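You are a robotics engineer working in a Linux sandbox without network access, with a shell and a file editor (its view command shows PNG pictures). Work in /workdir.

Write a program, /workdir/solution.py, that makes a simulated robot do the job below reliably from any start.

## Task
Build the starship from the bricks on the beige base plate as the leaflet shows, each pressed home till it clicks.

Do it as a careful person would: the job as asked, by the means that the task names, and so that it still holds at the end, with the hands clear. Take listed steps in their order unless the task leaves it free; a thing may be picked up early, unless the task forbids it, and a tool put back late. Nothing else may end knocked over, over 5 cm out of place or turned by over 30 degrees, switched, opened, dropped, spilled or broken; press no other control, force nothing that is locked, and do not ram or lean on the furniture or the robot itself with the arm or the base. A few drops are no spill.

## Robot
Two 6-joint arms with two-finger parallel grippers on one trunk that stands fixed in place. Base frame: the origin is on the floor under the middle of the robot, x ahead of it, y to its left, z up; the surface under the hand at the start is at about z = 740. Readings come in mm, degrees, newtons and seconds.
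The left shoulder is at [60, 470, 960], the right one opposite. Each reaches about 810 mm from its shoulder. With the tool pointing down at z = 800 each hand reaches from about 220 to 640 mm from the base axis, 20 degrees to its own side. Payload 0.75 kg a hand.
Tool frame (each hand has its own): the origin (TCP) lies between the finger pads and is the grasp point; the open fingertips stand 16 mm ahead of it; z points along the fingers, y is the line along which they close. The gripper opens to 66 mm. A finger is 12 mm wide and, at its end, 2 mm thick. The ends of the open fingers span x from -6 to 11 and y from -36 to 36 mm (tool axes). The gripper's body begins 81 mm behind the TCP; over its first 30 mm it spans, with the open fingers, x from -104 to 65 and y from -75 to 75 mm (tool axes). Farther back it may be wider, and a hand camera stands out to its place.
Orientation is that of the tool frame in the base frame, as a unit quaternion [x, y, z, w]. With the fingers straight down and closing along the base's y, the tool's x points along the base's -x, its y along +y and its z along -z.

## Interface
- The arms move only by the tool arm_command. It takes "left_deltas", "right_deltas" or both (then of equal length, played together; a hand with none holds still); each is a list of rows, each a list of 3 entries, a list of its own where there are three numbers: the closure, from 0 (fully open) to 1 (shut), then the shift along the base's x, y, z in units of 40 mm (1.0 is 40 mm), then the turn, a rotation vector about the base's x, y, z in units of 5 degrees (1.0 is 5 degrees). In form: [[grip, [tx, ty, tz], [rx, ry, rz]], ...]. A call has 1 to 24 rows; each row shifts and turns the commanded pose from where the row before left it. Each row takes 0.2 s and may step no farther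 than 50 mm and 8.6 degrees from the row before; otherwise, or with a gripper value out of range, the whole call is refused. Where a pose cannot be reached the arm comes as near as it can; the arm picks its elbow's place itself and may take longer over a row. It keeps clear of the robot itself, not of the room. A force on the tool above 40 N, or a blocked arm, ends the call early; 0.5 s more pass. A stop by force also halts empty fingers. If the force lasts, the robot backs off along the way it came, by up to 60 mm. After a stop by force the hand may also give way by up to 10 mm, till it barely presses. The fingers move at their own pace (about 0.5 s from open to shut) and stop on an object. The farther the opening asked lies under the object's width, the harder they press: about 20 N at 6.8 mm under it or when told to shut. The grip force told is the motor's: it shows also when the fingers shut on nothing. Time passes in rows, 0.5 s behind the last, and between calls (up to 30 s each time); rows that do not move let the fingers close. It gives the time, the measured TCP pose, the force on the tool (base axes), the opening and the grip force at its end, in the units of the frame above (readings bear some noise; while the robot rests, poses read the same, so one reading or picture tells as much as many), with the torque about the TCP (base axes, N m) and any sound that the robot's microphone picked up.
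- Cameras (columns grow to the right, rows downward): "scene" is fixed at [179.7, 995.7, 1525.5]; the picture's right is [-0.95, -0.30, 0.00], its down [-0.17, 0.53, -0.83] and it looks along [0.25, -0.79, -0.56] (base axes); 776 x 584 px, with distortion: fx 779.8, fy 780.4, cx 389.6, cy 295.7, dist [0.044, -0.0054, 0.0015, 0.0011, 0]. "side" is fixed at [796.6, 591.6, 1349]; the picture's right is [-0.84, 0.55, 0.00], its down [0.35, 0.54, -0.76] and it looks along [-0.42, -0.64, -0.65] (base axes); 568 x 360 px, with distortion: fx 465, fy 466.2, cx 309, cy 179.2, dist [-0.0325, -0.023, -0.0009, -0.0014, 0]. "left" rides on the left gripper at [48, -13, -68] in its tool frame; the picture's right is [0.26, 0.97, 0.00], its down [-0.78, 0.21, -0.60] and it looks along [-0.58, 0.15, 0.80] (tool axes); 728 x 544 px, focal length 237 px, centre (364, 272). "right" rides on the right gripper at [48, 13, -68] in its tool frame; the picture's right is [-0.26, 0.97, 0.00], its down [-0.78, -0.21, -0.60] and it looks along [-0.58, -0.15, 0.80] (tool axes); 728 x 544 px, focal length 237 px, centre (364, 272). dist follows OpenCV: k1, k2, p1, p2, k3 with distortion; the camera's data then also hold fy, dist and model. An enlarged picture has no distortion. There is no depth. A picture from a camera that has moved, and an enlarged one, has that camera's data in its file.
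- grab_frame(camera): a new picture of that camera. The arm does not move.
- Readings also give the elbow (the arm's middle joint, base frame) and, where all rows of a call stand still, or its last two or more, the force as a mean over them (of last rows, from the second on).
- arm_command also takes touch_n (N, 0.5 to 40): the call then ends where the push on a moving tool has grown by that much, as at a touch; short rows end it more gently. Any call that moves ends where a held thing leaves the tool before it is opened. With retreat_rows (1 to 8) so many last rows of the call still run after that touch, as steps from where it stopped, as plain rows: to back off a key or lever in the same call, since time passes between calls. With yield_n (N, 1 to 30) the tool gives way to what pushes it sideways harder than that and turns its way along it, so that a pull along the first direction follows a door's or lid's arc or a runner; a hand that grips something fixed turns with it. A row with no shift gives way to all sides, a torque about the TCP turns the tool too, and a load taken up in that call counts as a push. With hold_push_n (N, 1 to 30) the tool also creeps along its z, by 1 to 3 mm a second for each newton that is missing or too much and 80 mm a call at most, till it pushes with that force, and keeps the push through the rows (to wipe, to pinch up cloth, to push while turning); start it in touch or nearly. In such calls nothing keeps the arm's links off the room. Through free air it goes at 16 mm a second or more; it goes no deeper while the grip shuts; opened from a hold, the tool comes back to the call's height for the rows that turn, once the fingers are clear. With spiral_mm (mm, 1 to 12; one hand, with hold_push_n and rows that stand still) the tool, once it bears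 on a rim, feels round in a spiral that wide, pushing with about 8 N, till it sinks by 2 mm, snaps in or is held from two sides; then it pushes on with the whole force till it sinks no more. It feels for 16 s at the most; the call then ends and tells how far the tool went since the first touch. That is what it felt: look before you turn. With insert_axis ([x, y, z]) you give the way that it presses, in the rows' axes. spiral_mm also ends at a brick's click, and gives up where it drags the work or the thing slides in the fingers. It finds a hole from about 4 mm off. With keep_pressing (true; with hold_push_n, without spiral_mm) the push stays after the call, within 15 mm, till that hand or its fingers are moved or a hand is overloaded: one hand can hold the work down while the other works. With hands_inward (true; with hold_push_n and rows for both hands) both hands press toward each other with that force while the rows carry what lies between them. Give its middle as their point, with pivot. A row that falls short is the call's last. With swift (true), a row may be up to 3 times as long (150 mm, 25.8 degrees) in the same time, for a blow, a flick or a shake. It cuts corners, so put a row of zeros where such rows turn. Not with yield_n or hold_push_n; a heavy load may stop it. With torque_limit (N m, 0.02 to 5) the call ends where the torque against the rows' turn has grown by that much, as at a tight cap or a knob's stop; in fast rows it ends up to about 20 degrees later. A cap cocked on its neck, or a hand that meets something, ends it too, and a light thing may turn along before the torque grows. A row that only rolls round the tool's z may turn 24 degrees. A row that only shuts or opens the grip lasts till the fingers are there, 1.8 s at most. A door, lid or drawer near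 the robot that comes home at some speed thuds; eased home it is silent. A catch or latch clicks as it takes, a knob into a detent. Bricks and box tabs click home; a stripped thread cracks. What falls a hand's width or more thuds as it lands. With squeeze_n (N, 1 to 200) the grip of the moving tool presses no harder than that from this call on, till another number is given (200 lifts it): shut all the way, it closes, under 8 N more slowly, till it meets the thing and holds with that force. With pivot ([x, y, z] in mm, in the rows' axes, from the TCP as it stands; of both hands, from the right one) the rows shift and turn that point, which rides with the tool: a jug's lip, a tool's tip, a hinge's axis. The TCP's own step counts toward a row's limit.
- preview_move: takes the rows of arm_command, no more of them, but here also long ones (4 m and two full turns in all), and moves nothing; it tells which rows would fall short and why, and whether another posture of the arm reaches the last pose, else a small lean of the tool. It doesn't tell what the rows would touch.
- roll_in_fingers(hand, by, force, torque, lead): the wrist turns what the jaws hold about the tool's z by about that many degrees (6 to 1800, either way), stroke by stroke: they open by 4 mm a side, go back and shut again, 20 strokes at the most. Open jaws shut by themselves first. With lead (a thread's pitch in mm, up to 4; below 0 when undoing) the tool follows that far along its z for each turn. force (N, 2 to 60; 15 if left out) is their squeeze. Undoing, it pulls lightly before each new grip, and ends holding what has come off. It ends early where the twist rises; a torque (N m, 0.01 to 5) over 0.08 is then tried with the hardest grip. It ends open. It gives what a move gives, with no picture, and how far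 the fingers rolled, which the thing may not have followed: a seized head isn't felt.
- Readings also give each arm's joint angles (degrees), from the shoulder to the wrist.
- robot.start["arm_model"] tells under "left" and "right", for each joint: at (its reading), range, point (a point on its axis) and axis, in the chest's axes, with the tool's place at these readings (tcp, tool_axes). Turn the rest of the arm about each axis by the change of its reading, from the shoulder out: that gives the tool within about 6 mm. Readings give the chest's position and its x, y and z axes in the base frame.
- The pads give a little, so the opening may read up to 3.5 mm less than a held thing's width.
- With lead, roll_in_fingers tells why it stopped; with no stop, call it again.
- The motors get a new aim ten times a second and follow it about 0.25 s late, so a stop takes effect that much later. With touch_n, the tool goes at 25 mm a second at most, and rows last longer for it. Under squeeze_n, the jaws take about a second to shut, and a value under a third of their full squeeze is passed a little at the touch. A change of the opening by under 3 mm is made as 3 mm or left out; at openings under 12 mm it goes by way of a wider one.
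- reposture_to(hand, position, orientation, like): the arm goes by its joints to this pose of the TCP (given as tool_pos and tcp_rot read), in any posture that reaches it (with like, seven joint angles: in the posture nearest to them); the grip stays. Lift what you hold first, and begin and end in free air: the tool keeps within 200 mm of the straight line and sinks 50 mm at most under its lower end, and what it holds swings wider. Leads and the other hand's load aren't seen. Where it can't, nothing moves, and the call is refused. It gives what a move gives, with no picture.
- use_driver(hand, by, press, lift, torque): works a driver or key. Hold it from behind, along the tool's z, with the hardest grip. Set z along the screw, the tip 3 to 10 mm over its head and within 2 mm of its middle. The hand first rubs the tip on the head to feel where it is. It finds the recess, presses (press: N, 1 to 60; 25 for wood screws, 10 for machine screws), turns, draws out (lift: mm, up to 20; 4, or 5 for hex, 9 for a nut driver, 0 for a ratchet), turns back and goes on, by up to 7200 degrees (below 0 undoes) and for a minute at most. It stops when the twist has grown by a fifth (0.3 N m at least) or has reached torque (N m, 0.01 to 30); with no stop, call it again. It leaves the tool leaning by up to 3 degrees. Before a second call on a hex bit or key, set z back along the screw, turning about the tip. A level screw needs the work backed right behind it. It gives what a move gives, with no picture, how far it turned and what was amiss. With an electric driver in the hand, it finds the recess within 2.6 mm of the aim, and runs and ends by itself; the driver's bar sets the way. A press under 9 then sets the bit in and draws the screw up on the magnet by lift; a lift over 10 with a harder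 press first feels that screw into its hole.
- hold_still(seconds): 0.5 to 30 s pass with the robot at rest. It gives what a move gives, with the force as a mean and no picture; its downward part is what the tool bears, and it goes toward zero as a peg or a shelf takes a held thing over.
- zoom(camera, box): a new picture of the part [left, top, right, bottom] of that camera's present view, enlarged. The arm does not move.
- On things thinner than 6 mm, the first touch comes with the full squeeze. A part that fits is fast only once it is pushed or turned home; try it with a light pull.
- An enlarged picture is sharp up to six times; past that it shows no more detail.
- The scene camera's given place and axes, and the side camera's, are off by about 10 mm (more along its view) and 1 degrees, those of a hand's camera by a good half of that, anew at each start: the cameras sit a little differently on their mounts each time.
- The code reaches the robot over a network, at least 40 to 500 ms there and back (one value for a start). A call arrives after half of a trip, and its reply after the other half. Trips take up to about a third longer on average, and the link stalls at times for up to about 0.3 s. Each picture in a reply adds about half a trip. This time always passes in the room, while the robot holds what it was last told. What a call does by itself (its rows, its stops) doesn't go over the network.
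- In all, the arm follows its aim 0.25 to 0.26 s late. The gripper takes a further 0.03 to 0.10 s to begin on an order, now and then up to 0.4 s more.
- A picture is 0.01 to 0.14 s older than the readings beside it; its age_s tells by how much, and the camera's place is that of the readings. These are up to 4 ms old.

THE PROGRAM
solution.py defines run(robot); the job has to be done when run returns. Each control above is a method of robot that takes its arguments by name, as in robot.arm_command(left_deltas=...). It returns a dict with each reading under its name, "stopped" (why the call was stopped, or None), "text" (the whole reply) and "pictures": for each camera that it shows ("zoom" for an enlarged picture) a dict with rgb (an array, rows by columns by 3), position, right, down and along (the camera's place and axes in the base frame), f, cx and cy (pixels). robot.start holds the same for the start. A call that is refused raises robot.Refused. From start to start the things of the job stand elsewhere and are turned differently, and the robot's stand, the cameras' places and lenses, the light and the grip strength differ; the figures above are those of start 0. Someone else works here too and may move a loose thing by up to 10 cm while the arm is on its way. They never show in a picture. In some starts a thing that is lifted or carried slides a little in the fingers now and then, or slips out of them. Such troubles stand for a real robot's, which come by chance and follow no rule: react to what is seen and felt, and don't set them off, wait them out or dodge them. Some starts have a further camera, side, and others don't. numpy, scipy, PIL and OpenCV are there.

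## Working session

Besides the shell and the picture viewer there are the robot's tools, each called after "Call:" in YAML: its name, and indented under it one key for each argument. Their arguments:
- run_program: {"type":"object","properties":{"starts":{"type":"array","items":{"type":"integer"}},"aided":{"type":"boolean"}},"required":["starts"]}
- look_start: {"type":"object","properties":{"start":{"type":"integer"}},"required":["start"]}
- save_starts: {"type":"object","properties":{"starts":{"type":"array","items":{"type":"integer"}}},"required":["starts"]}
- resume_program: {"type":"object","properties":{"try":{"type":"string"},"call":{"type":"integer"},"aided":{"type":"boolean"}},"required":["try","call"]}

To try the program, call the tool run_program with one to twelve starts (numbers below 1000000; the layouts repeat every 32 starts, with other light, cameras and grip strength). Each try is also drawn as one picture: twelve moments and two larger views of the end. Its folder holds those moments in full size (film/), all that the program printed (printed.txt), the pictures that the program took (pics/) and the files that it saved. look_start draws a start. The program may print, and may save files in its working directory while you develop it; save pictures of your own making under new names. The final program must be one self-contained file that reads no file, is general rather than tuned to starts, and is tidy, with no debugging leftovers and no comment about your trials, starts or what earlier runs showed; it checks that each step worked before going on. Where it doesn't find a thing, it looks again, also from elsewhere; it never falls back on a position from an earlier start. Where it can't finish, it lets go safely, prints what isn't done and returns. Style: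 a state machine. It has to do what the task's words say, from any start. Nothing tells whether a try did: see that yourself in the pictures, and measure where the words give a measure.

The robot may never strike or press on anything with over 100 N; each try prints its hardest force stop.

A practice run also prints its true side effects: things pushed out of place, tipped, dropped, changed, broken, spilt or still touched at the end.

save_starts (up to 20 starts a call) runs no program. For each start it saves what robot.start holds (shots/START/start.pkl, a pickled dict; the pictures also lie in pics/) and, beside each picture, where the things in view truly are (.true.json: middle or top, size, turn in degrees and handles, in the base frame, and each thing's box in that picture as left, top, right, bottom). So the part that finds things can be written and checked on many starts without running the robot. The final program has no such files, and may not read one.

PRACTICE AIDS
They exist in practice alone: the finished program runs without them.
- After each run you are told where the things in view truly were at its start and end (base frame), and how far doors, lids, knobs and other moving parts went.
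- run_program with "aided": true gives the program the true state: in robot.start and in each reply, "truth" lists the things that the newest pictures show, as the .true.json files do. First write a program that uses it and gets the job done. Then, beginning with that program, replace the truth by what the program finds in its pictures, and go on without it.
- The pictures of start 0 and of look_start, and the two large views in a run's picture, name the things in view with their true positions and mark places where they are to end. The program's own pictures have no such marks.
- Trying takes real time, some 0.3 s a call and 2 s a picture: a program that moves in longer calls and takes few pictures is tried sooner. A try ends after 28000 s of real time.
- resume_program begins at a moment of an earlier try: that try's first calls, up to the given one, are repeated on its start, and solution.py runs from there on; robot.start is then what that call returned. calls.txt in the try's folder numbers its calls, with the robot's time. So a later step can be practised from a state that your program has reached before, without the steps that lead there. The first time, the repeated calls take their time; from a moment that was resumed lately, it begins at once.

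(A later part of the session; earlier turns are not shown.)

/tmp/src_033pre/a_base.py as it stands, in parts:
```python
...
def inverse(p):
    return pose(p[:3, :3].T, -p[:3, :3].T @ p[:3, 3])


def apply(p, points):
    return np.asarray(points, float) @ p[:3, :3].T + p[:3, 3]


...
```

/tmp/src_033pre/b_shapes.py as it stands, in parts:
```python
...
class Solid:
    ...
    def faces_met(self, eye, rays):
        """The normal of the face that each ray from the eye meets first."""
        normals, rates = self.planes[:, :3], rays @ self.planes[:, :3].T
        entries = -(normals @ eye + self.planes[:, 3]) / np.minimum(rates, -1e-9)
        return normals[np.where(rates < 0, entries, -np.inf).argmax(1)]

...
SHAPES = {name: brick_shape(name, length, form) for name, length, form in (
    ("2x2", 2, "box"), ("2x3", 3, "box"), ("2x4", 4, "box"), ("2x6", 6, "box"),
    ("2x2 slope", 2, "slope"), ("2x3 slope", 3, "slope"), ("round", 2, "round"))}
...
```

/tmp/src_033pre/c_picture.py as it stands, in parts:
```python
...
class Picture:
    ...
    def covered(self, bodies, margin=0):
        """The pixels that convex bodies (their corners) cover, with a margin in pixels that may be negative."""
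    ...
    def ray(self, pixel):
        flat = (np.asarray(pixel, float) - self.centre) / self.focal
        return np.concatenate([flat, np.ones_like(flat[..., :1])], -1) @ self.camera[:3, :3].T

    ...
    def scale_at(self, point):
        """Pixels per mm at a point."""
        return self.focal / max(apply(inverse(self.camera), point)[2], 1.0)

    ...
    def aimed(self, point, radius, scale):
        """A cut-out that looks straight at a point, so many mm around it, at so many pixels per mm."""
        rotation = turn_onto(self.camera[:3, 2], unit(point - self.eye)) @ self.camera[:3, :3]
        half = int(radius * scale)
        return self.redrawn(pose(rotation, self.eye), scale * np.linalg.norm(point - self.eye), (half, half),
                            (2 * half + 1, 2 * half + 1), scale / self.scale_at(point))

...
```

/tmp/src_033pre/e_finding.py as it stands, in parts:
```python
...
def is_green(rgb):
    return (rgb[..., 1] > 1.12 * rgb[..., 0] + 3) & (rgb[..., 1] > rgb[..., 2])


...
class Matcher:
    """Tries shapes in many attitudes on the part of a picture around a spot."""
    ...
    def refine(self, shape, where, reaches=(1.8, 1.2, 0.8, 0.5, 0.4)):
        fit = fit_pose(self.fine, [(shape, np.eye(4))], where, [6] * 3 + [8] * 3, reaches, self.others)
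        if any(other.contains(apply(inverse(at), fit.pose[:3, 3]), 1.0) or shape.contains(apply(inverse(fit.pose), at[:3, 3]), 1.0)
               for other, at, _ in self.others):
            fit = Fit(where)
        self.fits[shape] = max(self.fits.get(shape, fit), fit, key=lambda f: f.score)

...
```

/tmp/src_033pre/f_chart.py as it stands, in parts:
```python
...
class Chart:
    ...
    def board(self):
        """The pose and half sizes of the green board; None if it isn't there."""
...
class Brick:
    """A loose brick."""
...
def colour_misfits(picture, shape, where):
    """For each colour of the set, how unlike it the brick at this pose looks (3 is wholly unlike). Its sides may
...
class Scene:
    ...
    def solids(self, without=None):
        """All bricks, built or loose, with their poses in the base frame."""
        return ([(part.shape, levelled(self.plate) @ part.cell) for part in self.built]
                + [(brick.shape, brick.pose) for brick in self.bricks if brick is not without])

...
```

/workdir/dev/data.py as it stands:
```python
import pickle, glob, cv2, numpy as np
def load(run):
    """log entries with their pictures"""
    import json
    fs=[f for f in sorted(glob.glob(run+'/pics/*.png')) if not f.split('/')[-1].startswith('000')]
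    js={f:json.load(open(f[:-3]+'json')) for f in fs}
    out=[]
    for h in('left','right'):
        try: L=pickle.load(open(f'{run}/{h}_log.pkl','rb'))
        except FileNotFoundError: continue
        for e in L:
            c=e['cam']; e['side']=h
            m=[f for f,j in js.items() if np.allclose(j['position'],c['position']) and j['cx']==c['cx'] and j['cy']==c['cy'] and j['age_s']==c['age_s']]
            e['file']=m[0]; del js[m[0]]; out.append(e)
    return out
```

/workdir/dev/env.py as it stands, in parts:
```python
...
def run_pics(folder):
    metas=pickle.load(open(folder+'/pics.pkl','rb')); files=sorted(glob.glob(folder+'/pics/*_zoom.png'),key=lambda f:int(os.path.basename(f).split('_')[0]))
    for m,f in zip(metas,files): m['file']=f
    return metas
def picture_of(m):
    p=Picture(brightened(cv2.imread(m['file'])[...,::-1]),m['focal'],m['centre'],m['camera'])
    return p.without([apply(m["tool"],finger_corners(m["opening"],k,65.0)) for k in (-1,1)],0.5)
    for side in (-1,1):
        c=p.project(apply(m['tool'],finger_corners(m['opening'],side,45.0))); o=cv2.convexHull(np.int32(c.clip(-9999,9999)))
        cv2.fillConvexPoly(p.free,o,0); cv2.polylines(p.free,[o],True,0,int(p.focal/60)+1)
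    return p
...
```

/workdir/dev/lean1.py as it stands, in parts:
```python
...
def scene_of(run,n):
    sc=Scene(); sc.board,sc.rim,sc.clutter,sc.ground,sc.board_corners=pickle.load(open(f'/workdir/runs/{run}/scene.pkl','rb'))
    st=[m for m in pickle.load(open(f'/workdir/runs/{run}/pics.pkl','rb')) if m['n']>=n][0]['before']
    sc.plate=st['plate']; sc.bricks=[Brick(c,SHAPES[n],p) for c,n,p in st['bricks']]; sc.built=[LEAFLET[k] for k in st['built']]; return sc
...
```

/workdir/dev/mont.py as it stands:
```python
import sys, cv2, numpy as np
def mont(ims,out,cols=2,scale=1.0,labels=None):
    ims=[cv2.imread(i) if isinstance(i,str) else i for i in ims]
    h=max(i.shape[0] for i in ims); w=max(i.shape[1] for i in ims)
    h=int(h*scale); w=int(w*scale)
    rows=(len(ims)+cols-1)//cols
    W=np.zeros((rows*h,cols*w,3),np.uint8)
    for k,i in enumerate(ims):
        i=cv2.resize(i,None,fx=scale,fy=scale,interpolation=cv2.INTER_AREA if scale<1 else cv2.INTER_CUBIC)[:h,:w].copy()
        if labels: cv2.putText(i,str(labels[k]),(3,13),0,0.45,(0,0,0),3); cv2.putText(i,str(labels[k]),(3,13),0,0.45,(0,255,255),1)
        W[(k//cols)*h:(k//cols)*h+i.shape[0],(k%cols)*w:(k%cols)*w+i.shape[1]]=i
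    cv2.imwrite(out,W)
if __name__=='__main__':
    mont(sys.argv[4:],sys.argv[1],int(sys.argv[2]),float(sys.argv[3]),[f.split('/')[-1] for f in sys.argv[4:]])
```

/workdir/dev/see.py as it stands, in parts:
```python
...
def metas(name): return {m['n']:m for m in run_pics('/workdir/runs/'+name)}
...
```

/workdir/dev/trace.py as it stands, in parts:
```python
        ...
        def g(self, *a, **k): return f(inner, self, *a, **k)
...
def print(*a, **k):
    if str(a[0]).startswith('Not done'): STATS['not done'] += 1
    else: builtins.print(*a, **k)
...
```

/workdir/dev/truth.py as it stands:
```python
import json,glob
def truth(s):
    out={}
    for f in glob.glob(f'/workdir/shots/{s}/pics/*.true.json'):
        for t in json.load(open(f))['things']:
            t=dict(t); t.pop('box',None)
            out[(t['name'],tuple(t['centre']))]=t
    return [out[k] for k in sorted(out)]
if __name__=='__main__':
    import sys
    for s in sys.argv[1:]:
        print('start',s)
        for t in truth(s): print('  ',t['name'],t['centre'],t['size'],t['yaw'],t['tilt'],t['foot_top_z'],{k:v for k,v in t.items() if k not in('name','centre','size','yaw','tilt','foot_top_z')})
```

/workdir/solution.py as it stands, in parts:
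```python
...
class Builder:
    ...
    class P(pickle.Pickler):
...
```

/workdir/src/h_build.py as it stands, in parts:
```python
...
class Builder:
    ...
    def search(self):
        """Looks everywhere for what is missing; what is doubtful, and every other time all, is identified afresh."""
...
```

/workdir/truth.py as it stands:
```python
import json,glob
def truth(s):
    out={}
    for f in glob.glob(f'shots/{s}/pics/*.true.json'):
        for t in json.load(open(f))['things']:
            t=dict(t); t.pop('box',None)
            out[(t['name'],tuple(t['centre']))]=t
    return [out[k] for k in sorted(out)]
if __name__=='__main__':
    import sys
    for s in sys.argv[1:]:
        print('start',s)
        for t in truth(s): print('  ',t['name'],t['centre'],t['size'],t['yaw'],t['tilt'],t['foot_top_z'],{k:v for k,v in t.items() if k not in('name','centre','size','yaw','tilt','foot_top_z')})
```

```bash
cd /workdir; grep -n "2x4" runs/033_start15/log.txt | cut -c1-170 | head -20; echo; grep -n "2x4" runs/033_start28/log.txt | cut -c1-170 | head -20; cat dev/see.py; cat dev/env.py; cat dev/snap.py
```

```text
38:[68]    id 68 [ 444. -395.  746.] dark grey 2x4 0.86 [ 4.8  3.9 -1.7] down [ 0.  0. -1.] 1.9s
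41:[72]    id 72 [ 495. -247.  754.] dark grey 2x4 0.87 [ 6.5 -2.5 -1.2] down [ 0. -0. -1.] 1.9s
45:[78]    id 78 [297. 150. 746.] red 2x4 0.89 [-2.8  1.6 -3.7] down [-0.  0. -1.] 1.7s
46:[79]    id 79 [308.   5. 746.] white 2x4 0.92 [-1.8 -7.  -0.4] down [ 0. -0.  1.] 1.6s
60:[100]    id 100 [ 332. -305.  746.] white 2x4 0.85 [3.5 8.2 6.6] down [-0.3  0.3 -0.9] 2.5s
61:[102]    id 102 [308.   5. 746.] white 2x4 0.94 [-1.7 -6.3  0.7] down [ 0. -0.  1.] 1.2s
64:[102] CHOOSE t=208 lean [('grey 2x6', array([335.,  56., 752.]), array([ 0.3, -0.2, -0.9])), ('white 2x4', array([ 336., -296.,  752.]), array([-0.3,  0.3, -0.9]))] 2
65:[102] INSPECT t=208 white 2x4 for None at [ 336. -296.  752.]: right cost 8.8 tilt 4 heading 38 twist 0 opening 24
66:[104]    id 104 [ 336. -296.  752.] dark grey 2x4 0.86 [-1.2  0.7  0.4] down [-0.3  0.3 -0.9] 1.7s
67:[104] CHOOSE t=214 lean [('grey 2x6', array([335.,  56., 752.]), array([ 0.3, -0.2, -0.9])), ('dark grey 2x4', array([ 335., -296.,  751.]), array([-0.3,  0.3, -0.9]))
68:[104] INSPECT t=214 dark grey 2x4 for None at [ 335. -296.  751.]: right cost 8.6 tilt 2 heading 38 twist 0 opening 24
69:[106]    id 106 [ 335. -296.  751.] dark grey 2x4 0.84 [-0.5  0.   0.6] down [-0.3  0.3 -0.9] 1.4s
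70:[106] GRASP t=218 dark grey 2x4 for None at [ 335. -296.  751.]: right cost 8.6 tilt 2 heading 38 twist 0 opening 24 corr [-0.4 -0.   0.7]
75:[117]    RELEASE_AT 2x4 face from [-0.3  0.3 -0.9] angle -1.8 y -0.01 tilt -15 fall 0.6 [395.3 -92.2 755.1]
76:[120]    id 120 [395. -92. 754.] dark grey 2x4 0.84 [ 0.3 -0.3 -0.6] down [-0.  0. -1.] 1.2s
126:[210]    id 210 [418.  51. 753.] red 2x4 0.84 [-0.7 -0.5 -6.5] down [0.7 0.  0.7] 1.7s
127:[210] CHOOSE t=376 lean [('red 2x4', array([418.,  51., 746.]), array([0.7, 0. , 0.7]))] 1
137:[229] CHOOSE t=410 lean [('red 2x4', array([418.,  51., 746.]), array([0.7, 0. , 0.7]))] 1
147:[249] CHOOSE t=446 lean [('red 2x4', array([418.,  51., 746.]), array([0.7, 0. , 0.7]))] 1
158:[266] CHOOSE t=472 lean [('red 2x4', array([418.,  51., 746.]), array([0.7, 0. , 0.7]))] 1

33:[62]    id 62 [ 434. -181.  754.] red 2x4 0.90 [ 2.7 -1.6 -0.9] down [ 0.  0. -1.] 1.6s
35:[64]    id 64 [433. -89. 754.] dark grey 2x4 0.85 [ 8.9 -0.8 -1.4] down [-0. -0. -1.] 1.4s
37:[66]    id 66 [ 385. -230.  746.] white 2x4 0.84 [-2.7 10.3  7.1] down [ 0.3  0.4 -0.9] 2.1s
41:[71]    id 71 [ 559. -225.  754.] white 2x4 0.87 [-1.6 -6.7 -0.7] down [ 0.  0. -1.] 1.9s
47:[80]    id 80 [ 451. -493.  746.] dark grey 2x4 0.89 [ 3.9 -7.8 -0.6] down [ 0. -0. -1.] 2.0s
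59:[93] CHOOSE t=190 lean [('white 2x4', array([ 383., -220.,  752.]), array([ 0.3,  0.4, -0.9])), ('white 2x3 slope', array([380., -85., 751.]), array([ 0.4, -0.1, -0.9]
69:[111] CHOOSE t=224 lean [('white 2x4', array([ 383., -220.,  752.]), array([ 0.3,  0.4, -0.9]))] 1
70:[111] INSPECT t=224 white 2x4 for None at [ 383. -220.  752.]: right cost 9.9 tilt 8 heading 34 twist 0 opening 40
71:[113]    id 113 [ 383. -220.  752.] dark grey 2x4 0.78 [-1.4 -1.5 -0.6] down [ 0.3  0.4 -0.9] 1.7s
72:[113] CHOOSE t=229 lean [('dark grey 2x4', array([ 381., -221.,  751.]), array([ 0.3,  0.4, -0.9]))] 1
73:[113] INSPECT t=229 dark grey 2x4 for None at [ 381. -221.  751.]: right cost 9.9 tilt 7 heading 34 twist 0 opening 40
74:[115]    id 115 [ 381. -221.  751.] dark grey 2x4 0.80 [-0.2  0.2 -0. ] down [ 0.3  0.4 -0.9] 1.6s
75:[115] GRASP t=234 dark grey 2x4 for None at [ 381. -221.  751.]: right cost 9.9 tilt 7 heading 34 twist 0 opening 40 corr [ 0.  0. -0.]
80:[127]    RELEASE_AT 2x4 face from [ 0.3  0.4 -0.9] angle 1.6 y 0.27 tilt 0 fall -0.3 [ 513.1 -188.6  755.9]
81:[130]    id 130 [ 513. -189.  754.] dark grey 2x4 0.93 [0.1 0.5 0.5] down [-0.  0. -1.] 1.7s
"""see.py RUN_START n1 n2 ... : pictures of a run with the fits drawn in"""
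from env import *
def parts_of(m): return [(PLATE,np.eye(4))]+[(LEAFLET[k].shape,LEAFLET[k].cell) for k in m['before']['built']]
def overlay(m,plain=False):
    p=picture_of(m); im=np.clip(p.rgb[...,::-1],0,255).astype(np.uint8).copy()
    if plain: return im
    if 'plate' in m: draw(p,parts_of(m),m['plate'],im,(255,255,0))
    if 'fit' in m: draw(p.unmasked(),[(SHAPES[m['before']['brick'][1]],np.eye(4))],m['fit'],im)
    if m.get('found'): draw(p,[(SHAPES[m['found'][1]],np.eye(4))],m['found'][2],im)
    if 'spot' in m: cv2.circle(im,tuple(np.int32(p.project(m['spot']))),4,(0,255,255),1)
    return im
def metas(name): return {m['n']:m for m in run_pics('/workdir/runs/'+name)}
if __name__=='__main__':
    ims=[];L=[]; plain='-p' in sys.argv; cols=3; scale=0.66
    for a in sys.argv[1:]:
        if a.startswith('-c'): cols=int(a[2:]); scale=min(1,2/cols)
        elif a=='-p': pass
        elif '_' in a: M=metas(a); run=a
        else: m=M[int(a)]; ims.append(overlay(m,plain)); L.append('%s %s %s'%(run.split('start')[1],a,m['tag']))
    mont(ims,'/tmp/v.png',cols,scale,L)
import glob, pickle, json, time, sys, os
for _f in sorted(glob.glob('/workdir/src/*.py')): exec(compile(open(_f).read(),_f,'exec'))
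from data import load
from mont import mont
from truth import truth
np.set_printoptions(precision=2,suppress=True,linewidth=170)
def campose(c):
    return pose(Rotation.from_matrix(np.array([c['right'],c['down'],c['along']]).T).as_matrix(),c['position'])
def pic_of(e):
    c=e['cam']; return Picture(cv2.imread(e['file'])[...,::-1].copy(),c['f'],(c['cx']-0.5,c['cy']-0.5),campose(c))
def reading(e):
    h=e['side']; return pose(Rotation.from_quat(e['last'][h+'_tcp_rot']).as_matrix(),e['last'][h+'_tool_pos'])
def draw(pic,parts,where,im=None,col=(255,0,255),blockers=(),gain=1):
    if im is None: im=np.clip(np.float32(pic.rgb[...,::-1])*gain,0,255).astype(np.uint8).copy()
    P=visible_edges(pic,parts,where,blockers)[0]
    for u in pic.project(apply(where,P)):
        x,y=np.round(u).astype(int)
        if 0<=x<im.shape[1] and 0<=y<im.shape[0]: im[y,x]=col; im[y,min(x+1,im.shape[1]-1)]=col
    return im
def run_pics(folder):
    metas=pickle.load(open(folder+'/pics.pkl','rb')); files=sorted(glob.glob(folder+'/pics/*_zoom.png'),key=lambda f:int(os.path.basename(f).split('_')[0]))
    for m,f in zip(metas,files): m['file']=f
    return metas
def picture_of(m):
    p=Picture(brightened(cv2.imread(m['file'])[...,::-1]),m['focal'],m['centre'],m['camera'])
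    return p.without([apply(m["tool"],finger_corners(m["opening"],k,65.0)) for k in (-1,1)],0.5)
    for side in (-1,1):
        c=p.project(apply(m['tool'],finger_corners(m['opening'],side,45.0))); o=cv2.convexHull(np.int32(c.clip(-9999,9999)))
        cv2.fillConvexPoly(p.free,o,0); cv2.polylines(p.free,[o],True,0,int(p.focal/60)+1)
    return p
def fingers_of(m): return [(Solid(finger_corners(m['opening'],s,45.0),spacing=99),m['tool'],0.5) for s in (-1,1)]
def shape_named(n):
    return next(s for s in SHAPES.values() if s.form+str(s.length)==n)


# ---- development only: snapshots of the state, for resuming ----
import io, zlib, base64, pickle
BIG = ('ground', 'board', 'rim', 'clutter')
def freeze(b):
    special = {id(b.arm.robot): ('robot',), id(PLATE): ('plate',), **{id(s): ('shape', n) for n, s in SHAPES.items()}, **{id(p): ('part', k) for k, p in enumerate(LEAFLET)},
               **{id(getattr(b.scene, n)): ('big', n) for n in BIG if getattr(b.scene, n) is not None}, **{id(a.lens.rgb): ('rgb', a.lens.rgb.shape) for a in b.arms},
               **{id(a.lens.free): ('free', a.lens.free.shape) for a in b.arms}, **{id(a.reply): ('reply',) for a in b.arms}}
    class P(pickle.Pickler):
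        def persistent_id(self, o):
            if isinstance(o, type) and globals().get(o.__name__) is o and o is not Counter: return ('cls', o.__name__)
            return special.get(id(o))
    f = io.BytesIO(); P(f, 4).dump(b); return f.getvalue()
def thaw(data, big, robot):
    class U(pickle.Unpickler):
        def persistent_load(self, p):
            k = p[0]
            return (robot if k == 'robot' else PLATE if k == 'plate' else SHAPES[p[1]] if k == 'shape' else LEAFLET[p[1]] if k == 'part' else big[p[1]] if k == 'big' else
                    np.zeros(p[1], np.uint8) if k == 'rgb' else np.ones(p[1], np.uint8) if k == 'free' else dict(robot.start, stopped=None) if k == 'reply' else globals()[p[1]])
    return U(io.BytesIO(data)).load()
```

```bash
cd /workdir/dev; python3 see.py -c4 -p 033_start15 100 104 120 210 033_start28 66 113 130 62; cat > /tmp/cm.py <<'E'
import sys; sys.path.insert(0,'/workdir/dev')
from see import *
for run,ns in (('033_start15',(100,104,106,120,210)),('033_start28',(66,113,115,130))):
    M=metas(run)
    for n in ns:
        m=M[n]; p=picture_of(m); c,s,P=m['found'][:3]
        f=p.aimed(P[:3,3],50,min(7.0,p.scale_at(P[:3,3])))
        print(run,n,c,s,{k:round(float(v),2) for k,v in colour_misfits(f,SHAPES[s],P).items()})
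E
python3 /tmp/cm.py; grep -n "LIP\b" ../src/b_shapes.py | head -2; sed -n 1,60p col6.py
```

```text
033_start15 100 white 2x4 {'red': 3.0, 'white': 0.0, 'grey': 1.02, 'dark grey': 1.5, 'black': 1.5, 'blue': 1.0}
033_start15 104 dark grey 2x4 {'red': 3.0, 'white': 0.52, 'grey': 0.0, 'dark grey': 0.0, 'black': 0.68, 'blue': 1.0}
033_start15 106 dark grey 2x4 {'red': 3.0, 'white': 0.62, 'grey': 0.0, 'dark grey': 0.0, 'black': 0.58, 'blue': 1.0}
033_start15 120 dark grey 2x4 {'red': 3.0, 'white': 0.0, 'grey': 0.0, 'dark grey': 0.96, 'black': 1.5, 'blue': 1.0}
033_start15 210 red 2x4 {'red': 1.19, 'white': 2.32, 'grey': 1.81, 'dark grey': 1.81, 'black': 2.5, 'blue': 2.81}
033_start28 66 white 2x4 {'red': 3.0, 'white': 0.0, 'grey': 0.42, 'dark grey': 1.42, 'black': 1.5, 'blue': 1.0}
033_start28 113 dark grey 2x4 {'red': 3.0, 'white': 0.56, 'grey': 0.0, 'dark grey': 0.0, 'black': 0.64, 'blue': 1.0}
033_start28 115 dark grey 2x4 {'red': 3.0, 'white': 0.56, 'grey': 0.0, 'dark grey': 0.0, 'black': 0.64, 'blue': 1.0}
033_start28 130 dark grey 2x4 {'red': 3.0, 'white': 0.0, 'grey': 0.65, 'dark grey': 1.5, 'black': 1.5, 'blue': 1.0}
8:WALL, LIP, PLAY = 1.55, 3.2, 0.1
130:        profile = [(-x, -z), (x, -z), (x, LIP - z), (PITCH - x - PLAY, z), (-x, z)]
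from env import *
for folder in sorted(glob.glob('/workdir/runs/0[23]*')):
    if not os.path.exists(folder+'/pics.pkl'): continue
    try: ms=run_pics(folder)
    except Exception: continue
    for m in ms:
        f=m.get('found')
        if not f or 'file' not in m or f[2][2,2]>-0.6 or f[0]=='red': continue
        picture=picture_of(m); shape=SHAPES[f[1]]; where=f[2]
        body, scale = [apply(where, shape.corners)], picture.scale_at(where[:3, 3])
        inside = picture.covered(body, -0.7 * scale) & (picture.free > 0)
        around = picture.rgb[picture.covered(body, 22 * scale) & ~picture.covered(body, 6 * scale) & (picture.free > 0)]
        rays = picture.ray(np.argwhere(inside)[:, ::-1]) @ where[:3, :3]
        on_top = shape.faces_met(apply(inverse(where), picture.eye), rays) @ where[2, :3] > 0.6
        inner = picture.rgb[inside].clip(1); board, (r, g, b) = is_green(around), inner.T
        paper = 1.85 * np.median(around[board, 1]) if board.mean() > 0.4 else np.percentile(around[~board, 1], 60)
        if on_top.sum()>20: print(os.path.basename(folder),m['n'],m['tag'],f[:2],'board',board.mean()>0.4,np.percentile(g[on_top],(10,50,70,85,95))/paper)
```

View /tmp/v.png

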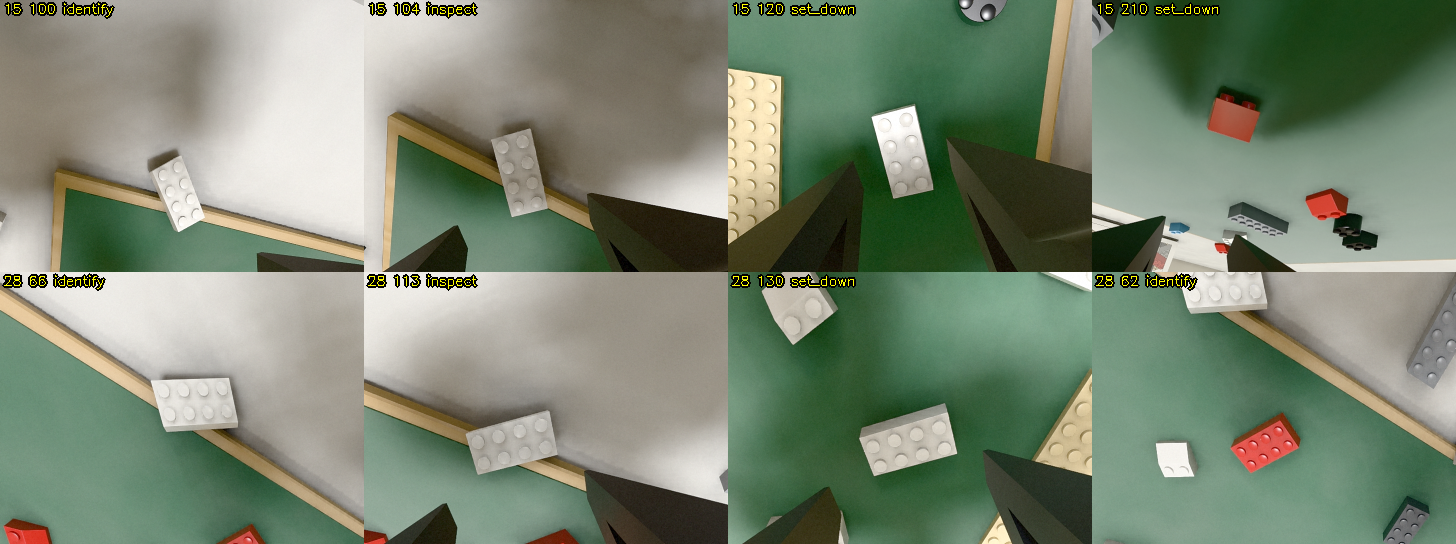

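```bash
cd /workdir/dev; cat > col7.py <<'E'
from env import *
rows=[]
for folder in sorted(glob.glob('/workdir/runs/0[23]*')):
    if not os.path.exists(folder+'/pics.pkl'): continue
    try: ms=run_pics(folder)
    except Exception: continue
    for m in ms:
        f=m.get('found')
        if not f or 'file' not in m or f[0]=='red' or f[1] not in('2x4',): continue
        p=picture_of(m); shape=SHAPES[f[1]]; where=f[2]
        picture=p.aimed(where[:3,3],50,min(7.0,p.scale_at(where[:3,3])))
        body, scale = [apply(where, shape.corners)], picture.scale_at(where[:3, 3])
        inside = picture.covered(body, -0.7 * scale) & (picture.free > 0)
        around = picture.rgb[picture.covered(body, 22 * scale) & ~picture.covered(body, 6 * scale) & (picture.free > 0)]
        rays = picture.ray(np.argwhere(inside)[:, ::-1]) @ where[:3, :3]
        on_top = shape.faces_met(apply(inverse(where), picture.eye), rays) @ where[2, :3] > 0.6
        inner = picture.rgb[inside].clip(1); board, (r, g, b) = is_green(around), inner.T
        paper = 1.85 * np.median(around[board, 1]) if board.mean() > 0.4 else np.percentile(around[~board, 1], 60)
        if on_top.sum()>20: rows.append((np.percentile(g[on_top],70 if where[2,2]<-0.6 else 10)/paper,os.path.basename(folder),m['n'],m['tag'],f[0],round(board.mean(),2),round(where[2,2],2), np.percentile(g[on_top],50)/paper,np.percentile(g,3)/paper))
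rows.sort(); print(len(rows), np.histogram([r[0] for r in rows],np.arange(0,1.55,0.1))[0])
for r in rows:
    if 0.4<r[0]<0.8: print('%.2f %s %d %s %s board %.2f up %.2f med %.2f low %.2f'%r)
pickle.dump(rows,open('/tmp/col7.pkl','wb'))
E
time python3 col7.py
```

```text
609 [  2  56 126 126  36  15   5  11  55  84  60  20  11   1   1]
0.42 032_start50 69 identify dark grey board 0.00 up 1.00 med 0.49 low 0.29
0.42 030_start50 69 identify dark grey board 0.00 up 1.00 med 0.49 low 0.29
0.42 033_start19 76 identify dark grey board 0.93 up 1.00 med 0.51 low 0.18
0.42 022_start9 183 inspect dark grey board 0.38 up 1.00 med 0.53 low 0.33
0.42 033_start4 123 set_down dark grey board 1.00 up 1.00 med 0.64 low 0.37
0.42 022_start0 228 inspect dark grey board 0.63 up 1.00 med 0.51 low 0.34
0.43 030_start47 68 identify dark grey board 0.00 up 1.00 med 0.51 low 0.24
0.43 032_start47 68 identify dark grey board 0.00 up 1.00 med 0.51 low 0.24
0.43 028_start3 105 identify dark grey board 0.97 up 1.00 med 0.48 low 0.28
0.43 030_start50 77 identify dark grey board 0.86 up 1.00 med 0.49 low 0.26
0.45 027_start24 74 identify dark grey board 0.45 up 1.00 med 0.52 low 0.17
0.45 022_start13 408 inspect dark grey board 0.07 up 1.00 med 0.56 low 0.38
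0.45 033_start15 72 identify dark grey board 1.00 up 1.00 med 0.52 low 0.16
0.45 032_start45 209 identify dark grey board 1.00 up 0.01 med 0.48 low 0.01
0.46 032_start50 77 identify dark grey board 0.87 up 1.00 med 0.51 low 0.27
0.46 030_start33 74 identify dark grey board 1.00 up 1.00 med 0.54 low 0.17
0.46 032_start41 76 identify dark grey board 0.37 up 1.00 med 0.56 low 0.14
0.46 032_start44 69 identify dark grey board 0.48 up 1.00 med 0.53 low 0.33
0.46 028_start14 81 identify dark grey board 1.00 up 1.00 med 0.55 low 0.14
0.46 030_start44 69 identify dark grey board 0.47 up 1.00 med 0.53 low 0.33
0.47 030_start41 76 identify dark grey board 0.37 up 1.00 med 0.56 low 0.16
0.47 032_start54 81 identify dark grey board 0.47 up 1.00 med 0.54 low 0.20
0.47 030_start54 81 identify dark grey board 0.46 up 1.00 med 0.54 low 0.21
0.47 032_start33 74 identify dark grey board 0.00 up 1.00 med 0.55 low 0.22
0.47 033_start44 67 identify dark grey board 0.47 up 1.00 med 0.54 low 0.34
0.47 027_start24 154 identify dark grey board 0.00 up 1.00 med 0.64 low 0.20
0.47 027_start6 62 identify dark grey board 0.00 up 1.00 med 0.53 low 0.13
0.47 028_start6 62 identify dark grey board 0.00 up 1.00 med 0.53 low 0.13
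0.47 022_start9 124 identify dark grey board 0.37 up 1.00 med 0.59 low 0.44
0.47 032_start45 228 set_down dark grey board 1.00 up 1.00 med 0.76 low 0.39
0.47 033_start28 80 identify dark grey board 0.00 up 1.00 med 0.54 low 0.26
0.48 030_start33 93 identify dark grey board 1.00 up 1.00 med 0.58 low 0.17
0.48 032_start0 71 identify dark grey board 0.98 up 1.00 med 0.63 low 0.20
0.48 030_start47 72 identify dark grey board 1.00 up 1.00 med 0.53 low 0.23
0.48 032_start47 72 identify dark grey board 1.00 up 1.00 med 0.53 low 0.22
0.50 022_start13 371 identify white board 0.00 up 0.37 med 0.85 low 0.44
0.50 022_start0 182 set_down white board 1.00 up 1.00 med 0.95 low 0.42
0.50 028_start24 77 identify dark grey board 0.45 up 1.00 med 0.60 low 0.22
0.50 033_start11 67 identify dark grey board 0.00 up 1.00 med 0.60 low 0.34
0.50 032_start0 202 set_down dark grey board 1.00 up 1.00 med 0.93 low 0.42
0.51 022_start13 349 inspect white board 0.07 up 1.00 med 0.72 low 0.45
0.51 032_start43 67 identify dark grey board 0.00 up 1.00 med 0.60 low 0.31
0.52 030_start43 67 identify dark grey board 0.00 up 1.00 med 0.61 low 0.32
0.52 028_start24 67 identify dark grey board 0.00 up 1.00 med 0.79 low 0.30
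0.54 028_start14 62 identify dark grey board 0.00 up 1.00 med 0.69 low 0.28
0.57 033_start15 106 inspect dark grey board 0.42 up 0.92 med 0.65 low 0.52
0.57 028_start14 281 identify dark grey board 0.54 up 1.00 med 0.67 low 0.31
0.58 033_start28 115 inspect dark grey board 0.42 up 0.89 med 0.63 low 0.55
0.58 033_start28 113 inspect dark grey board 0.42 up 0.89 med 0.64 low 0.55
0.59 027_start6 69 identify white board 0.97 up 1.00 med 0.71 low 0.33
0.59 033_start15 104 inspect dark grey board 0.42 up 0.92 med 0.66 low 0.54
0.60 028_start14 68 identify white board 0.50 up 1.00 med 0.70 low 0.37
0.61 030_start47 415 missed dark grey board 0.68 up -0.41 med 0.92 low 0.40
0.66 030_start45 198 set_down dark grey board 1.00 up 0.14 med 0.84 low 0.63
0.66 027_start13 187 set_down dark grey board 1.00 up -1.00 med 0.60 low 0.15
0.68 033_start11 98 inspect white board 0.32 up 0.91 med 0.83 low 0.64
0.71 033_start31 69 identify white board 1.00 up 1.00 med 0.94 low 0.41
0.72 022_start0 189 identify dark grey board 0.44 up 0.21 med 0.86 low 0.64
0.74 022_start0 394 inspect dark grey board 0.66 up 0.98 med 0.85 low 0.65
0.75 022_start13 917 identify dark grey board 0.00 up -0.22 med 0.94 low 0.43
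0.77 028_start8 265 inspect dark grey board 0.85 up 1.00 med 1.05 low 0.34
0.78 030_start54 130 inspect white board 0.07 up -0.01 med 0.88 low 0.76
0.78 028_start8 277 inspect dark grey board 0.86 up 1.00 med 1.06 low 0.34
0.79 028_start8 381 identify dark grey board 1.00 up 1.00 med 0.94 low 0.31
0.79 028_start8 339 inspect dark grey board 0.88 up 1.00 med 1.07 low 0.35
0.79 032_start21 111 identify white board 1.00 up 1.00 med 0.96 low 0.50
0.80 022_start0 230 inspect white board 0.65 up 0.98 med 0.92 low 0.68
real	0m16.239s
user	0m15.456s
sys	0m0.832s
```

```bash
cd /workdir/dev; cat > /tmp/id5.py <<'E'
import sys; sys.path.insert(0,'/workdir/dev')
from see import *
from lean1 import scene_of
import env
for run,n in (('033_start15',210),('033_start26',263),('033_start2',296),('033_start4',128)):
    M=metas(run); m=M[n]; p=picture_of(m); sc=scene_of(run,n)
    print(run,n,m['tag'],m.keys(), m['before'].get('brick'))
    k=m['known'] if 'known' in m else None
    print('known',k if k is None else k[:2], m.get('found') and m['found'][:2])
E
python3 /tmp/id5.py; sed -n 1,200p trace.py
```

```text
033_start15 210 set_down dict_keys(['n', 'side', 'focal', 'centre', 'camera', 'tool', 'opening', 'joints', 'offsets', 'mount', 'tag', 'before', 'spot', 'reach', 'found', 'file']) ('red', '2x2 slope', array([[  0.73,   0.28,  -0.62, 418.4 ],
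       [  0.21,  -0.96,  -0.18,  51.32],
       [ -0.65,  -0.  ,  -0.76, 752.91],
       [  0.  ,   0.  ,   0.  ,   1.  ]]))
known None ('red', '2x4')
033_start26 263 set_down dict_keys(['n', 'side', 'focal', 'centre', 'camera', 'tool', 'opening', 'joints', 'offsets', 'mount', 'tag', 'before', 'spot', 'reach', 'found', 'file']) ('red', '2x2 slope', array([[ -0.37,   0.87,   0.32, 394.65],
       [  0.66,   0.49,  -0.57, -31.73],
       [ -0.65,   0.  ,  -0.76, 752.91],
       [  0.  ,   0.  ,   0.  ,   1.  ]]))
known None ('red', '2x4')
033_start2 296 set_down dict_keys(['n', 'side', 'focal', 'centre', 'camera', 'tool', 'opening', 'joints', 'offsets', 'mount', 'tag', 'before', 'spot', 'reach', 'found', 'file']) ('white', '2x3 slope', array([[  0.79,   0.49,  -0.37, 442.72],
       [  0.44,  -0.87,  -0.2 , 123.91],
       [ -0.42,  -0.  ,  -0.91, 752.55],
       [  0.  ,   0.  ,   0.  ,   1.  ]]))
known None ('white', '2x4')
033_start4 128 inspect dict_keys(['n', 'side', 'focal', 'centre', 'camera', 'tool', 'opening', 'joints', 'offsets', 'mount', 'tag', 'before', 'spot', 'reach', 'found', 'file']) ('red', '2x2 slope', array([[  0.41,  -0.91,  -0.03, 543.49],
       [  0.71,   0.3 ,   0.64, 302.43],
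       [ -0.58,  -0.29,   0.76, 750.5 ],
       [  0.  ,   0.  ,   0.  ,   1.  ]]))
known None None


# ---- development only: logging ----
import pickle, time, traceback
np.set_printoptions(precision=1, suppress=True, linewidth=220)
LOG = open('log.txt', 'w'); PICS = []; T0 = time.time(); CALLS = [0]; TAG = ['']; B = [None]; STATS = Counter()
STOP_AFTER = 99; SNAPS = {}; RESUME = None
def log(*a):
    print('[%d]' % CALLS[0], *a, file=LOG); LOG.flush()
def wrap_(cls, name):
    def deco(f):
        inner = getattr(cls, name)
        def g(self, *a, **k): return f(inner, self, *a, **k)
        g.__name__ = name; setattr(cls, name, g)
    return deco
def bname(b): return '%s %s' % (b.colour, b.shape.name)
def tilt_of(T): return np.degrees(np.arctan2(-T[2, 0], -T[2, 2]))
def scene_state():
    b = B[0]; s = b.scene
    return dict(plate=s.plate, built=[LEAFLET.index(p) for p in s.built], bricks=[(k.colour, k.shape.name, k.pose) for k in s.bricks], held=b.held, cell=b.cell, loaded=b.arm.loaded,
                brick=b.plan and (b.plan.brick.colour, b.plan.brick.shape.name, b.plan.brick.pose))
@wrap_(Arm, 'zoom')
def _(inner, self, box):
    p = inner(self, box)
    PICS.append(dict(n=CALLS[0], side=self.side, focal=p.focal, centre=p.centre, camera=p.camera, tool=self.tool, opening=self.opening,
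                     joints=self.joints.copy(), offsets=self.offsets.copy(), mount=self.mount.copy(), tag=TAG[0], before=scene_state()))
    return p
@wrap_(Arm, 'note')
def _(inner, self, reply):
    if reply is not self.robot.start: CALLS[0] += 1
    inner(self, reply)
    if reply.get('heard'): log('     HEARD', reply['heard'])
    if reply.get('stopped'): log('     STOPPED', reply['stopped'][:110]); STATS['stop'] += 1
    extra = {k: v for k, v in reply.items() if not k.startswith(('left', 'right', 'chest', 'text', 'time', 'truth', 'pictures', 'arm_model', 'heard', 'stop')) and v}
    if extra: log('     reply', str(extra)[:300])
    for line in reply.get('text', '').split('\n'):
        key = ''.join(c for c in line[:40] if c.isalpha())
        if key not in SEEN or 'short' in line or 'reach' in line: SEEN.add(key); log('     text', line[:200])
SEEN = set()
@wrap_(Arm, 'travel')
def _(inner, self, target, *a):
    r = inner(self, target, *a); m = self.miss(target, TIPS)
    if np.linalg.norm(m[:3]) > 6 or np.linalg.norm(m[3:]) > 3: log('     travel miss', m, 'joints', self.joints.round())
    return r
@wrap_(Arm, 'settle')
def _(inner, self, target, point, *a, **k):
    n = CALLS[0]; r = inner(self, target, point, *a, **k); log('   settle', r, CALLS[0] - n, self.miss(target, point)); return r
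@wrap_(Arm, 'push')
def _(inner, self, force, *a, **k):
    r = inner(self, force, *a, **k); log('   push', force, 'F', self.reading('force')); return r
@wrap_(Arm, 'slide')
def _(inner, self, point, shift):
    j, P = self.joints, apply(self.tool, point); r = inner(self, point, shift); b = B[0]; C = (b.scene.plate @ b.cell)[:3, :3] * np.r_[b.corner, 1]
    log('      slide meant', (shift @ C)[:2], 'got', (apply(self.tool, point) - P) @ C, 'joints', np.int32(100 * (self.joints - j))); return r
MOVES = []
@wrap_(Arm, 'follow')
def _(inner, self, path, **kw):
    start, st = self.joints.copy(), self.slack.state.copy(); r = inner(self, path, **kw)
    MOVES.append(dict(n=CALLS[0], side=self.side, start=start, path=np.array(path), aim=self.aim.copy(), end=self.joints.copy(), kw=kw, ok=r, slack=st, tag=TAG[0], F=self.reading('force'), loaded=self.loaded)); return r
@wrap_(Planner, 'low_corners')
def _(inner, self, arm, held, part, cell):
    r = inner(self, arm, held, part, cell); T = self.scene.plate @ cell @ inverse(held)
    log('   corners', [tuple(map(int, c)) for c in r], 'tilt %d heading %d bearing %d' % (tilt_of(T), heading_of(-T[:3, 0]), arm.chain.bearing(T[:3, 3])), 'J', arm.joints_for(T).round(), 'away', (self.scene.away_from_neighbour(part) @ cell[:3, :2]).round()); return r
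@wrap_(Arm, 'calibrate_camera')
def _(inner, self):
    r = inner(self); log('   camera', r, difference(self.mount, self.told_mount)); return r
@wrap_(Scene, 'identify')
def _(inner, self, picture, spot, reach, known=None, leaning=()):
    t = time.process_time(); r = inner(self, picture, spot, reach, known, leaning); m = next(m for m in PICS[::-1] if m['camera'] is picture.camera and m['centre'][0] == picture.centre[0] and m['focal'] == picture.focal)
    m.update(spot=spot, reach=reach, found=r and (r.colour, r.shape.name, r.pose))
    log('   id', m['n'], spot.round(), 'none' if r is None else '%s %.2f %s down %s' % (bname(r), r.share, r.pose[:3, 3] - spot, -r.pose[2, :3]), '%.1fs' % (time.process_time() - t))
    return r
@wrap_(Builder, 'track')
def _(inner, self, picture, guess):
    old = self.scene.plate; r = inner(self, picture, guess); f = rate_pose(picture, self.scene.parts(), self.scene.plate)
    C, K = (np.eye(4), (1, 1)) if self.corner is None else (self.cell, self.corner)
    d = difference(self.scene.plate @ C, old @ C); d[:3] = d[:3] @ ((old @ C)[:3, :3] * np.r_[K, 1])
    PICS[-1].update(plate=self.scene.plate); TRACK[0] = 'pl %.2f %.2f %s' % (f.share, f.outline, d[[0, 1, 2, 5]]) + (' LOST' * (not r))
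    return r
TRACK = ['']
@wrap_(Builder, 'measure_hold')
def _(inner, self, guesses=(), blockers=()):
    old = self.held; r = inner(self, guesses, blockers); PICS[-1].update(fit=self.arm.tool @ self.held); d = difference(self.held, old)
    if guesses or not r or np.abs(d).max() > 0: log('   hold', r, '%.2f' % self.plan.brick.share, d, 'y %.2f' % self.held[1, 3], 'w', self.arm.opening, self.arm.reading('grip_force'))
    return r
@wrap_(Seat, '__init__')
def _(inner, s, place, where, eye):
    inner(s, place, where, eye); b = B[0]; PICS[-1].update(fit=where); o = s.offset(pivot_of(b.plan.brick.shape, b.corner)) * np.r_[b.corner, 1]
    log('   %-8s out [%.2f %.2f] h %.2f' % (TAG[0], *o), 'rot', turn_of(s.pose[:3, :3]), 'mid h %.2f mis %.2f' % (s.height, s.misfit(1.0)) if s.tilt < 6 else '', 'b %.2f' % b.plan.brick.share, TRACK[0], 'Fz', b.arm.reading('force')[2])
@wrap_(Builder, 'pry')
def _(inner, self):
    log('   PRY'); inner(self); log('   pried F', self.arm.reading('force'), 'w', self.arm.opening)
@wrap_(Builder, 'lifts_plate')
def _(inner, self):
    z = self.arm.tool[2, 3]; r = inner(self); log('   TUG', r, TRACK[0], 'z %.1f' % (self.arm.tool[2, 3] - z)); STATS['tug'] += r; return r
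@wrap_(Arm, 'swing')
def _(inner, self, target):
    if self.aim_guessed: log('     resync')
    return inner(self, target)
@wrap_(Arm, 'wiggle')
def _(inner, self, *a):
    r = inner(self, *a); log('   wiggle F', self.reading('force')); return r
@wrap_(Arm, 'move_fingers')
def _(inner, self, opening, **k):
    r = inner(self, opening, **k)
    if k.get('squeeze_n', 200) < 200: log('   DRAG', self.opening, self.reading('grip_force'), difference(B[0].home, B[0].scene.plate))
    return r
@wrap_(Planner, 'tampings')
def _(inner, self, arm, part, cell, others):
    r = inner(self, arm, part, cell, others); k = B[0].tries['tamp']
    if k < len(r): log('   tamping %d/%d' % (k + 1, len(r)), 'at', apply(inverse(cell) @ r[k][0], r[k][1]), 'tilt %d' % tilt_of(r[k][0]), 'turn', arm.miss(self.scene.plate @ r[k][0], r[k][1])[3:])
    return r
@wrap_(Builder, 'find_plate')
def _(inner, self):
    old = self.scene.plate; r = inner(self); log('   find_plate', r is not None, difference(self.scene.plate, old)); return r
@wrap_(Planner, 'setting_down')
def _(inner, self, arm, *a):
    r = inner(self, arm, *a); log('   setting_down %.1f' % r[0], r[1][:3, 3].round(), 'tilt %d heading %d' % (tilt_of(r[1]), heading_of(-r[1][:3, 0]))); return r
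def traced(name):
    @wrap_(Builder, name)
    def _(inner, self):
        B[0] = self; TAG[0] = name; STATS[name] += 1; p = self.plan; info = ''; SNAPS.setdefault(CALLS[0], (name, freeze(self)))
        if name in ('inspect', 'grasp'):
            T = p.brick.pose @ p.askew
            info = '%s for %s at %s: %s cost %.1f%s tilt %d heading %d twist %d opening %d' % (bname(p.brick), p.part and p.part.step, p.brick.pose[:3, 3].round(), p.arm.side, p.cost, '!' * int(p.cramped), tilt_of(T), heading_of(-T[:3, 0]), np.linalg.norm(difference(p.held, p.askew)[3:]), p.opening)
            if name == 'grasp': info += ' corr %s' % self.correction
        if name == 'approach': info = 'cost %.1f' % self.planner.placing(self.arm, inverse(self.held)[None], p.part)[0][0]
        if name == 'choose':
            info = 'built %d, loose %d' % (len(self.scene.built), len(self.scene.bricks))
            if self.home is not None: info += ' drift %s' % difference(self.scene.plate, self.home)[[0, 1, 5]]
            if len(self.scene.built) >= STOP_AFTER: return self.finish
        if name == 'survey': info = '%s %s' % (self.arms[0].offsets, self.arms[1].offsets)
        if name == 'accept': info = str(dict(self.sounds))
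        if name not in ('hook', 'level', 'press', 'verify', 'weigh', 'decide'): log(name.upper(), 't=%d' % self.arm.reply['time'], info)
        try: r = inner(self)
        except Dropped: raise
        except Exception: log(traceback.format_exc()); print('EXC', name, traceback.format_exc()[-200:]); raise
        if name == 'lay_out':
            log('   home', difference(self.home, self.scene.plate), 'cost %.1f' % self.planner.plate_cost(self.home), 'missing', [bname(p) for p in LEAFLET if sum(same_kind(p, b) for b in self.scene.bricks) < sum(same_kind(p, q) for q in LEAFLET)])
            s = self.scene; pickle.dump((s.board, s.rim, s.clutter, s.ground, s.board_corners), open('scene.pkl', 'wb'))
        return r
for name_ in 'calibrate_cameras calibrate_arms survey identify lay_out lost search choose inspect grasp missed weigh decide set_down dropped approach regrip land hook level press lift_off release verify tamp accept recover finish'.split(): traced(name_)
import builtins
def print(*a, **k):
    if str(a[0]).startswith('Not done'): STATS['not done'] += 1
    else: builtins.print(*a, **k)
def run(robot):
    if RESUME:
        name, data, big = pickle.loads(zlib.decompress(base64.b64decode(RESUME))); b = thaw(data, big, robot); CALLS[0] = RESUME_CALL
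        first = getattr(b, FIRST or name); log('resumed; joints off by', np.array(b.arm.reading('joint angles'))[Chain.MOVING] - b.arm.joints, list(robot.start))
        def once(): del b.calibrate_cameras; return first()
        b.calibrate_cameras = once
    else: b = Builder(robot)
    B[0] = b
    try: b.run()
    except Exception: log(traceback.format_exc()); print('CRASH', traceback.format_exc()[-300:])
    finally:
        pickle.dump((SNAPS, zlib.compress(pickle.dumps({n: getattr(b.scene, n) for n in BIG}))), open('snaps.pkl', 'wb')); pickle.dump(PICS, open('pics.pkl', 'wb')); pickle.dump(MOVES, open('moves.pkl', 'wb'))
        line = 'built %d t=%d real=%d ' % (len(b.scene.built), b.arm.reply['time'], time.time() - T0) + ' '.join('%s=%d' % (k, STATS[k]) for k in 'grasp missed set_down dropped lost search regrip land hook level press lift_off tug tamp stop'.split())
        log(line); print(line)
```

```bash
cd /workdir/dev; cat > /tmp/id5.py <<'E'
import sys; sys.path.insert(0,'/workdir/dev')
from see import *
from lean1 import scene_of
import env
for run,n in (('033_start15',210),('033_start26',263),('033_start2',296),('033_start4',128)):
    M=metas(run); m=M[n]; p=picture_of(m); sc=scene_of(run,n)
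    c,s,P=m['before']['brick']; known=next((b for b in sc.bricks if np.allclose(b.pose,P)),Brick(c,SHAPES[s],P))
    mt=Matcher(p,m['spot'],m['reach'],sc.solids(known)); mt.refine(known.shape, known.pose, (3.0, 1.8, 1.2, 0.8, 0.5, 0.4)); mt.search([known.shape])
    print(run,n,{k.name:'%.1f %.2f %.2f'%(f.score,f.share,f.weakest) for k,f in mt.fits.items()})
E
python3 /tmp/id5.py; grep -n "class Fit" -A22 ../src/c_picture.py; python3 see.py -c4 033_start4 128 133 033_start26 263 033_start2 296
```

```text
033_start15 210 {'2x2 slope': '30.3 0.92 0.85', '2x2': '-16.8 0.39 0.48', '2x3': '35.0 0.94 0.95', '2x4': '34.6 0.84 0.73', '2x6': '37.7 0.84 0.82', '2x3 slope': '28.8 0.90 0.80', 'round': '4.7 0.57 0.39'}
033_start26 263 {'2x2 slope': '28.2 0.97 0.96', '2x2': '-9.0 0.40 0.36', '2x3': '-25.8 0.26 0.29', '2x4': '40.8 0.97 0.96', '2x6': '48.1 0.96 0.95', '2x3 slope': '28.3 0.97 0.96', 'round': '5.1 0.57 0.10'}
033_start2 296 {'2x3 slope': '57.4 0.84 0.81', '2x2': '48.8 0.84 0.82', '2x3': '12.3 0.57 0.60', '2x4': '62.0 0.83 0.81', '2x6': '16.2 0.56 0.57', '2x2 slope': '20.9 0.68 0.68', 'round': '12.4 0.59 0.45'}
033_start4 128 {'2x2 slope': '31.8 0.71 0.19', '2x2': '-23.0 0.37 0.37', '2x3': '36.5 0.66 0.19', '2x4': '69.2 0.74 0.12', '2x6': '99.6 0.76 0.18', '2x3 slope': '5.4 0.57 0.18', 'round': '-14.6 0.39 0.28'}
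171:class Fit:
172-    pose: np.ndarray
173-    score: float = -1e9     # mm of edge found, less a toll for what is missing
174-    share: float = 0.0      # part of all edges that is found
175-    outline: float = 0.0    # the same for the bodies' own edges, without studs
176-    weakest: float = 0.0    # the same for those of the outline's edges that run in the worst direction
177-
178-    @property
179-    def sure(self):
180-        return self.share > 0.7 and self.weakest > 0.56
181-
182-
183-def rate_pose(picture, parts, where, blockers=(), slack=0.25):
184-    """How well the edges of the parts, at this pose, lie on edges in the picture."""
185-    points, tangents, weights, detail, _ = visible_edges(picture, parts, where, blockers)
186-    if len(points) < 8:
187-        return Fit(where)
188-    reach = max(1.2, slack * picture.scale_at(where[:3, 3]))
189-    _, normals, offsets, beliefs = search_edges(picture, apply(where, points), tangents @ where[:3, :3].T, 1.5 * reach)
190-    found = beliefs * np.exp(-0.5 * (offsets / reach) ** 2)
191-
192-    def share(counted):
193-        return (weights * counted) @ found / max(weights @ counted, 1e-6)
```

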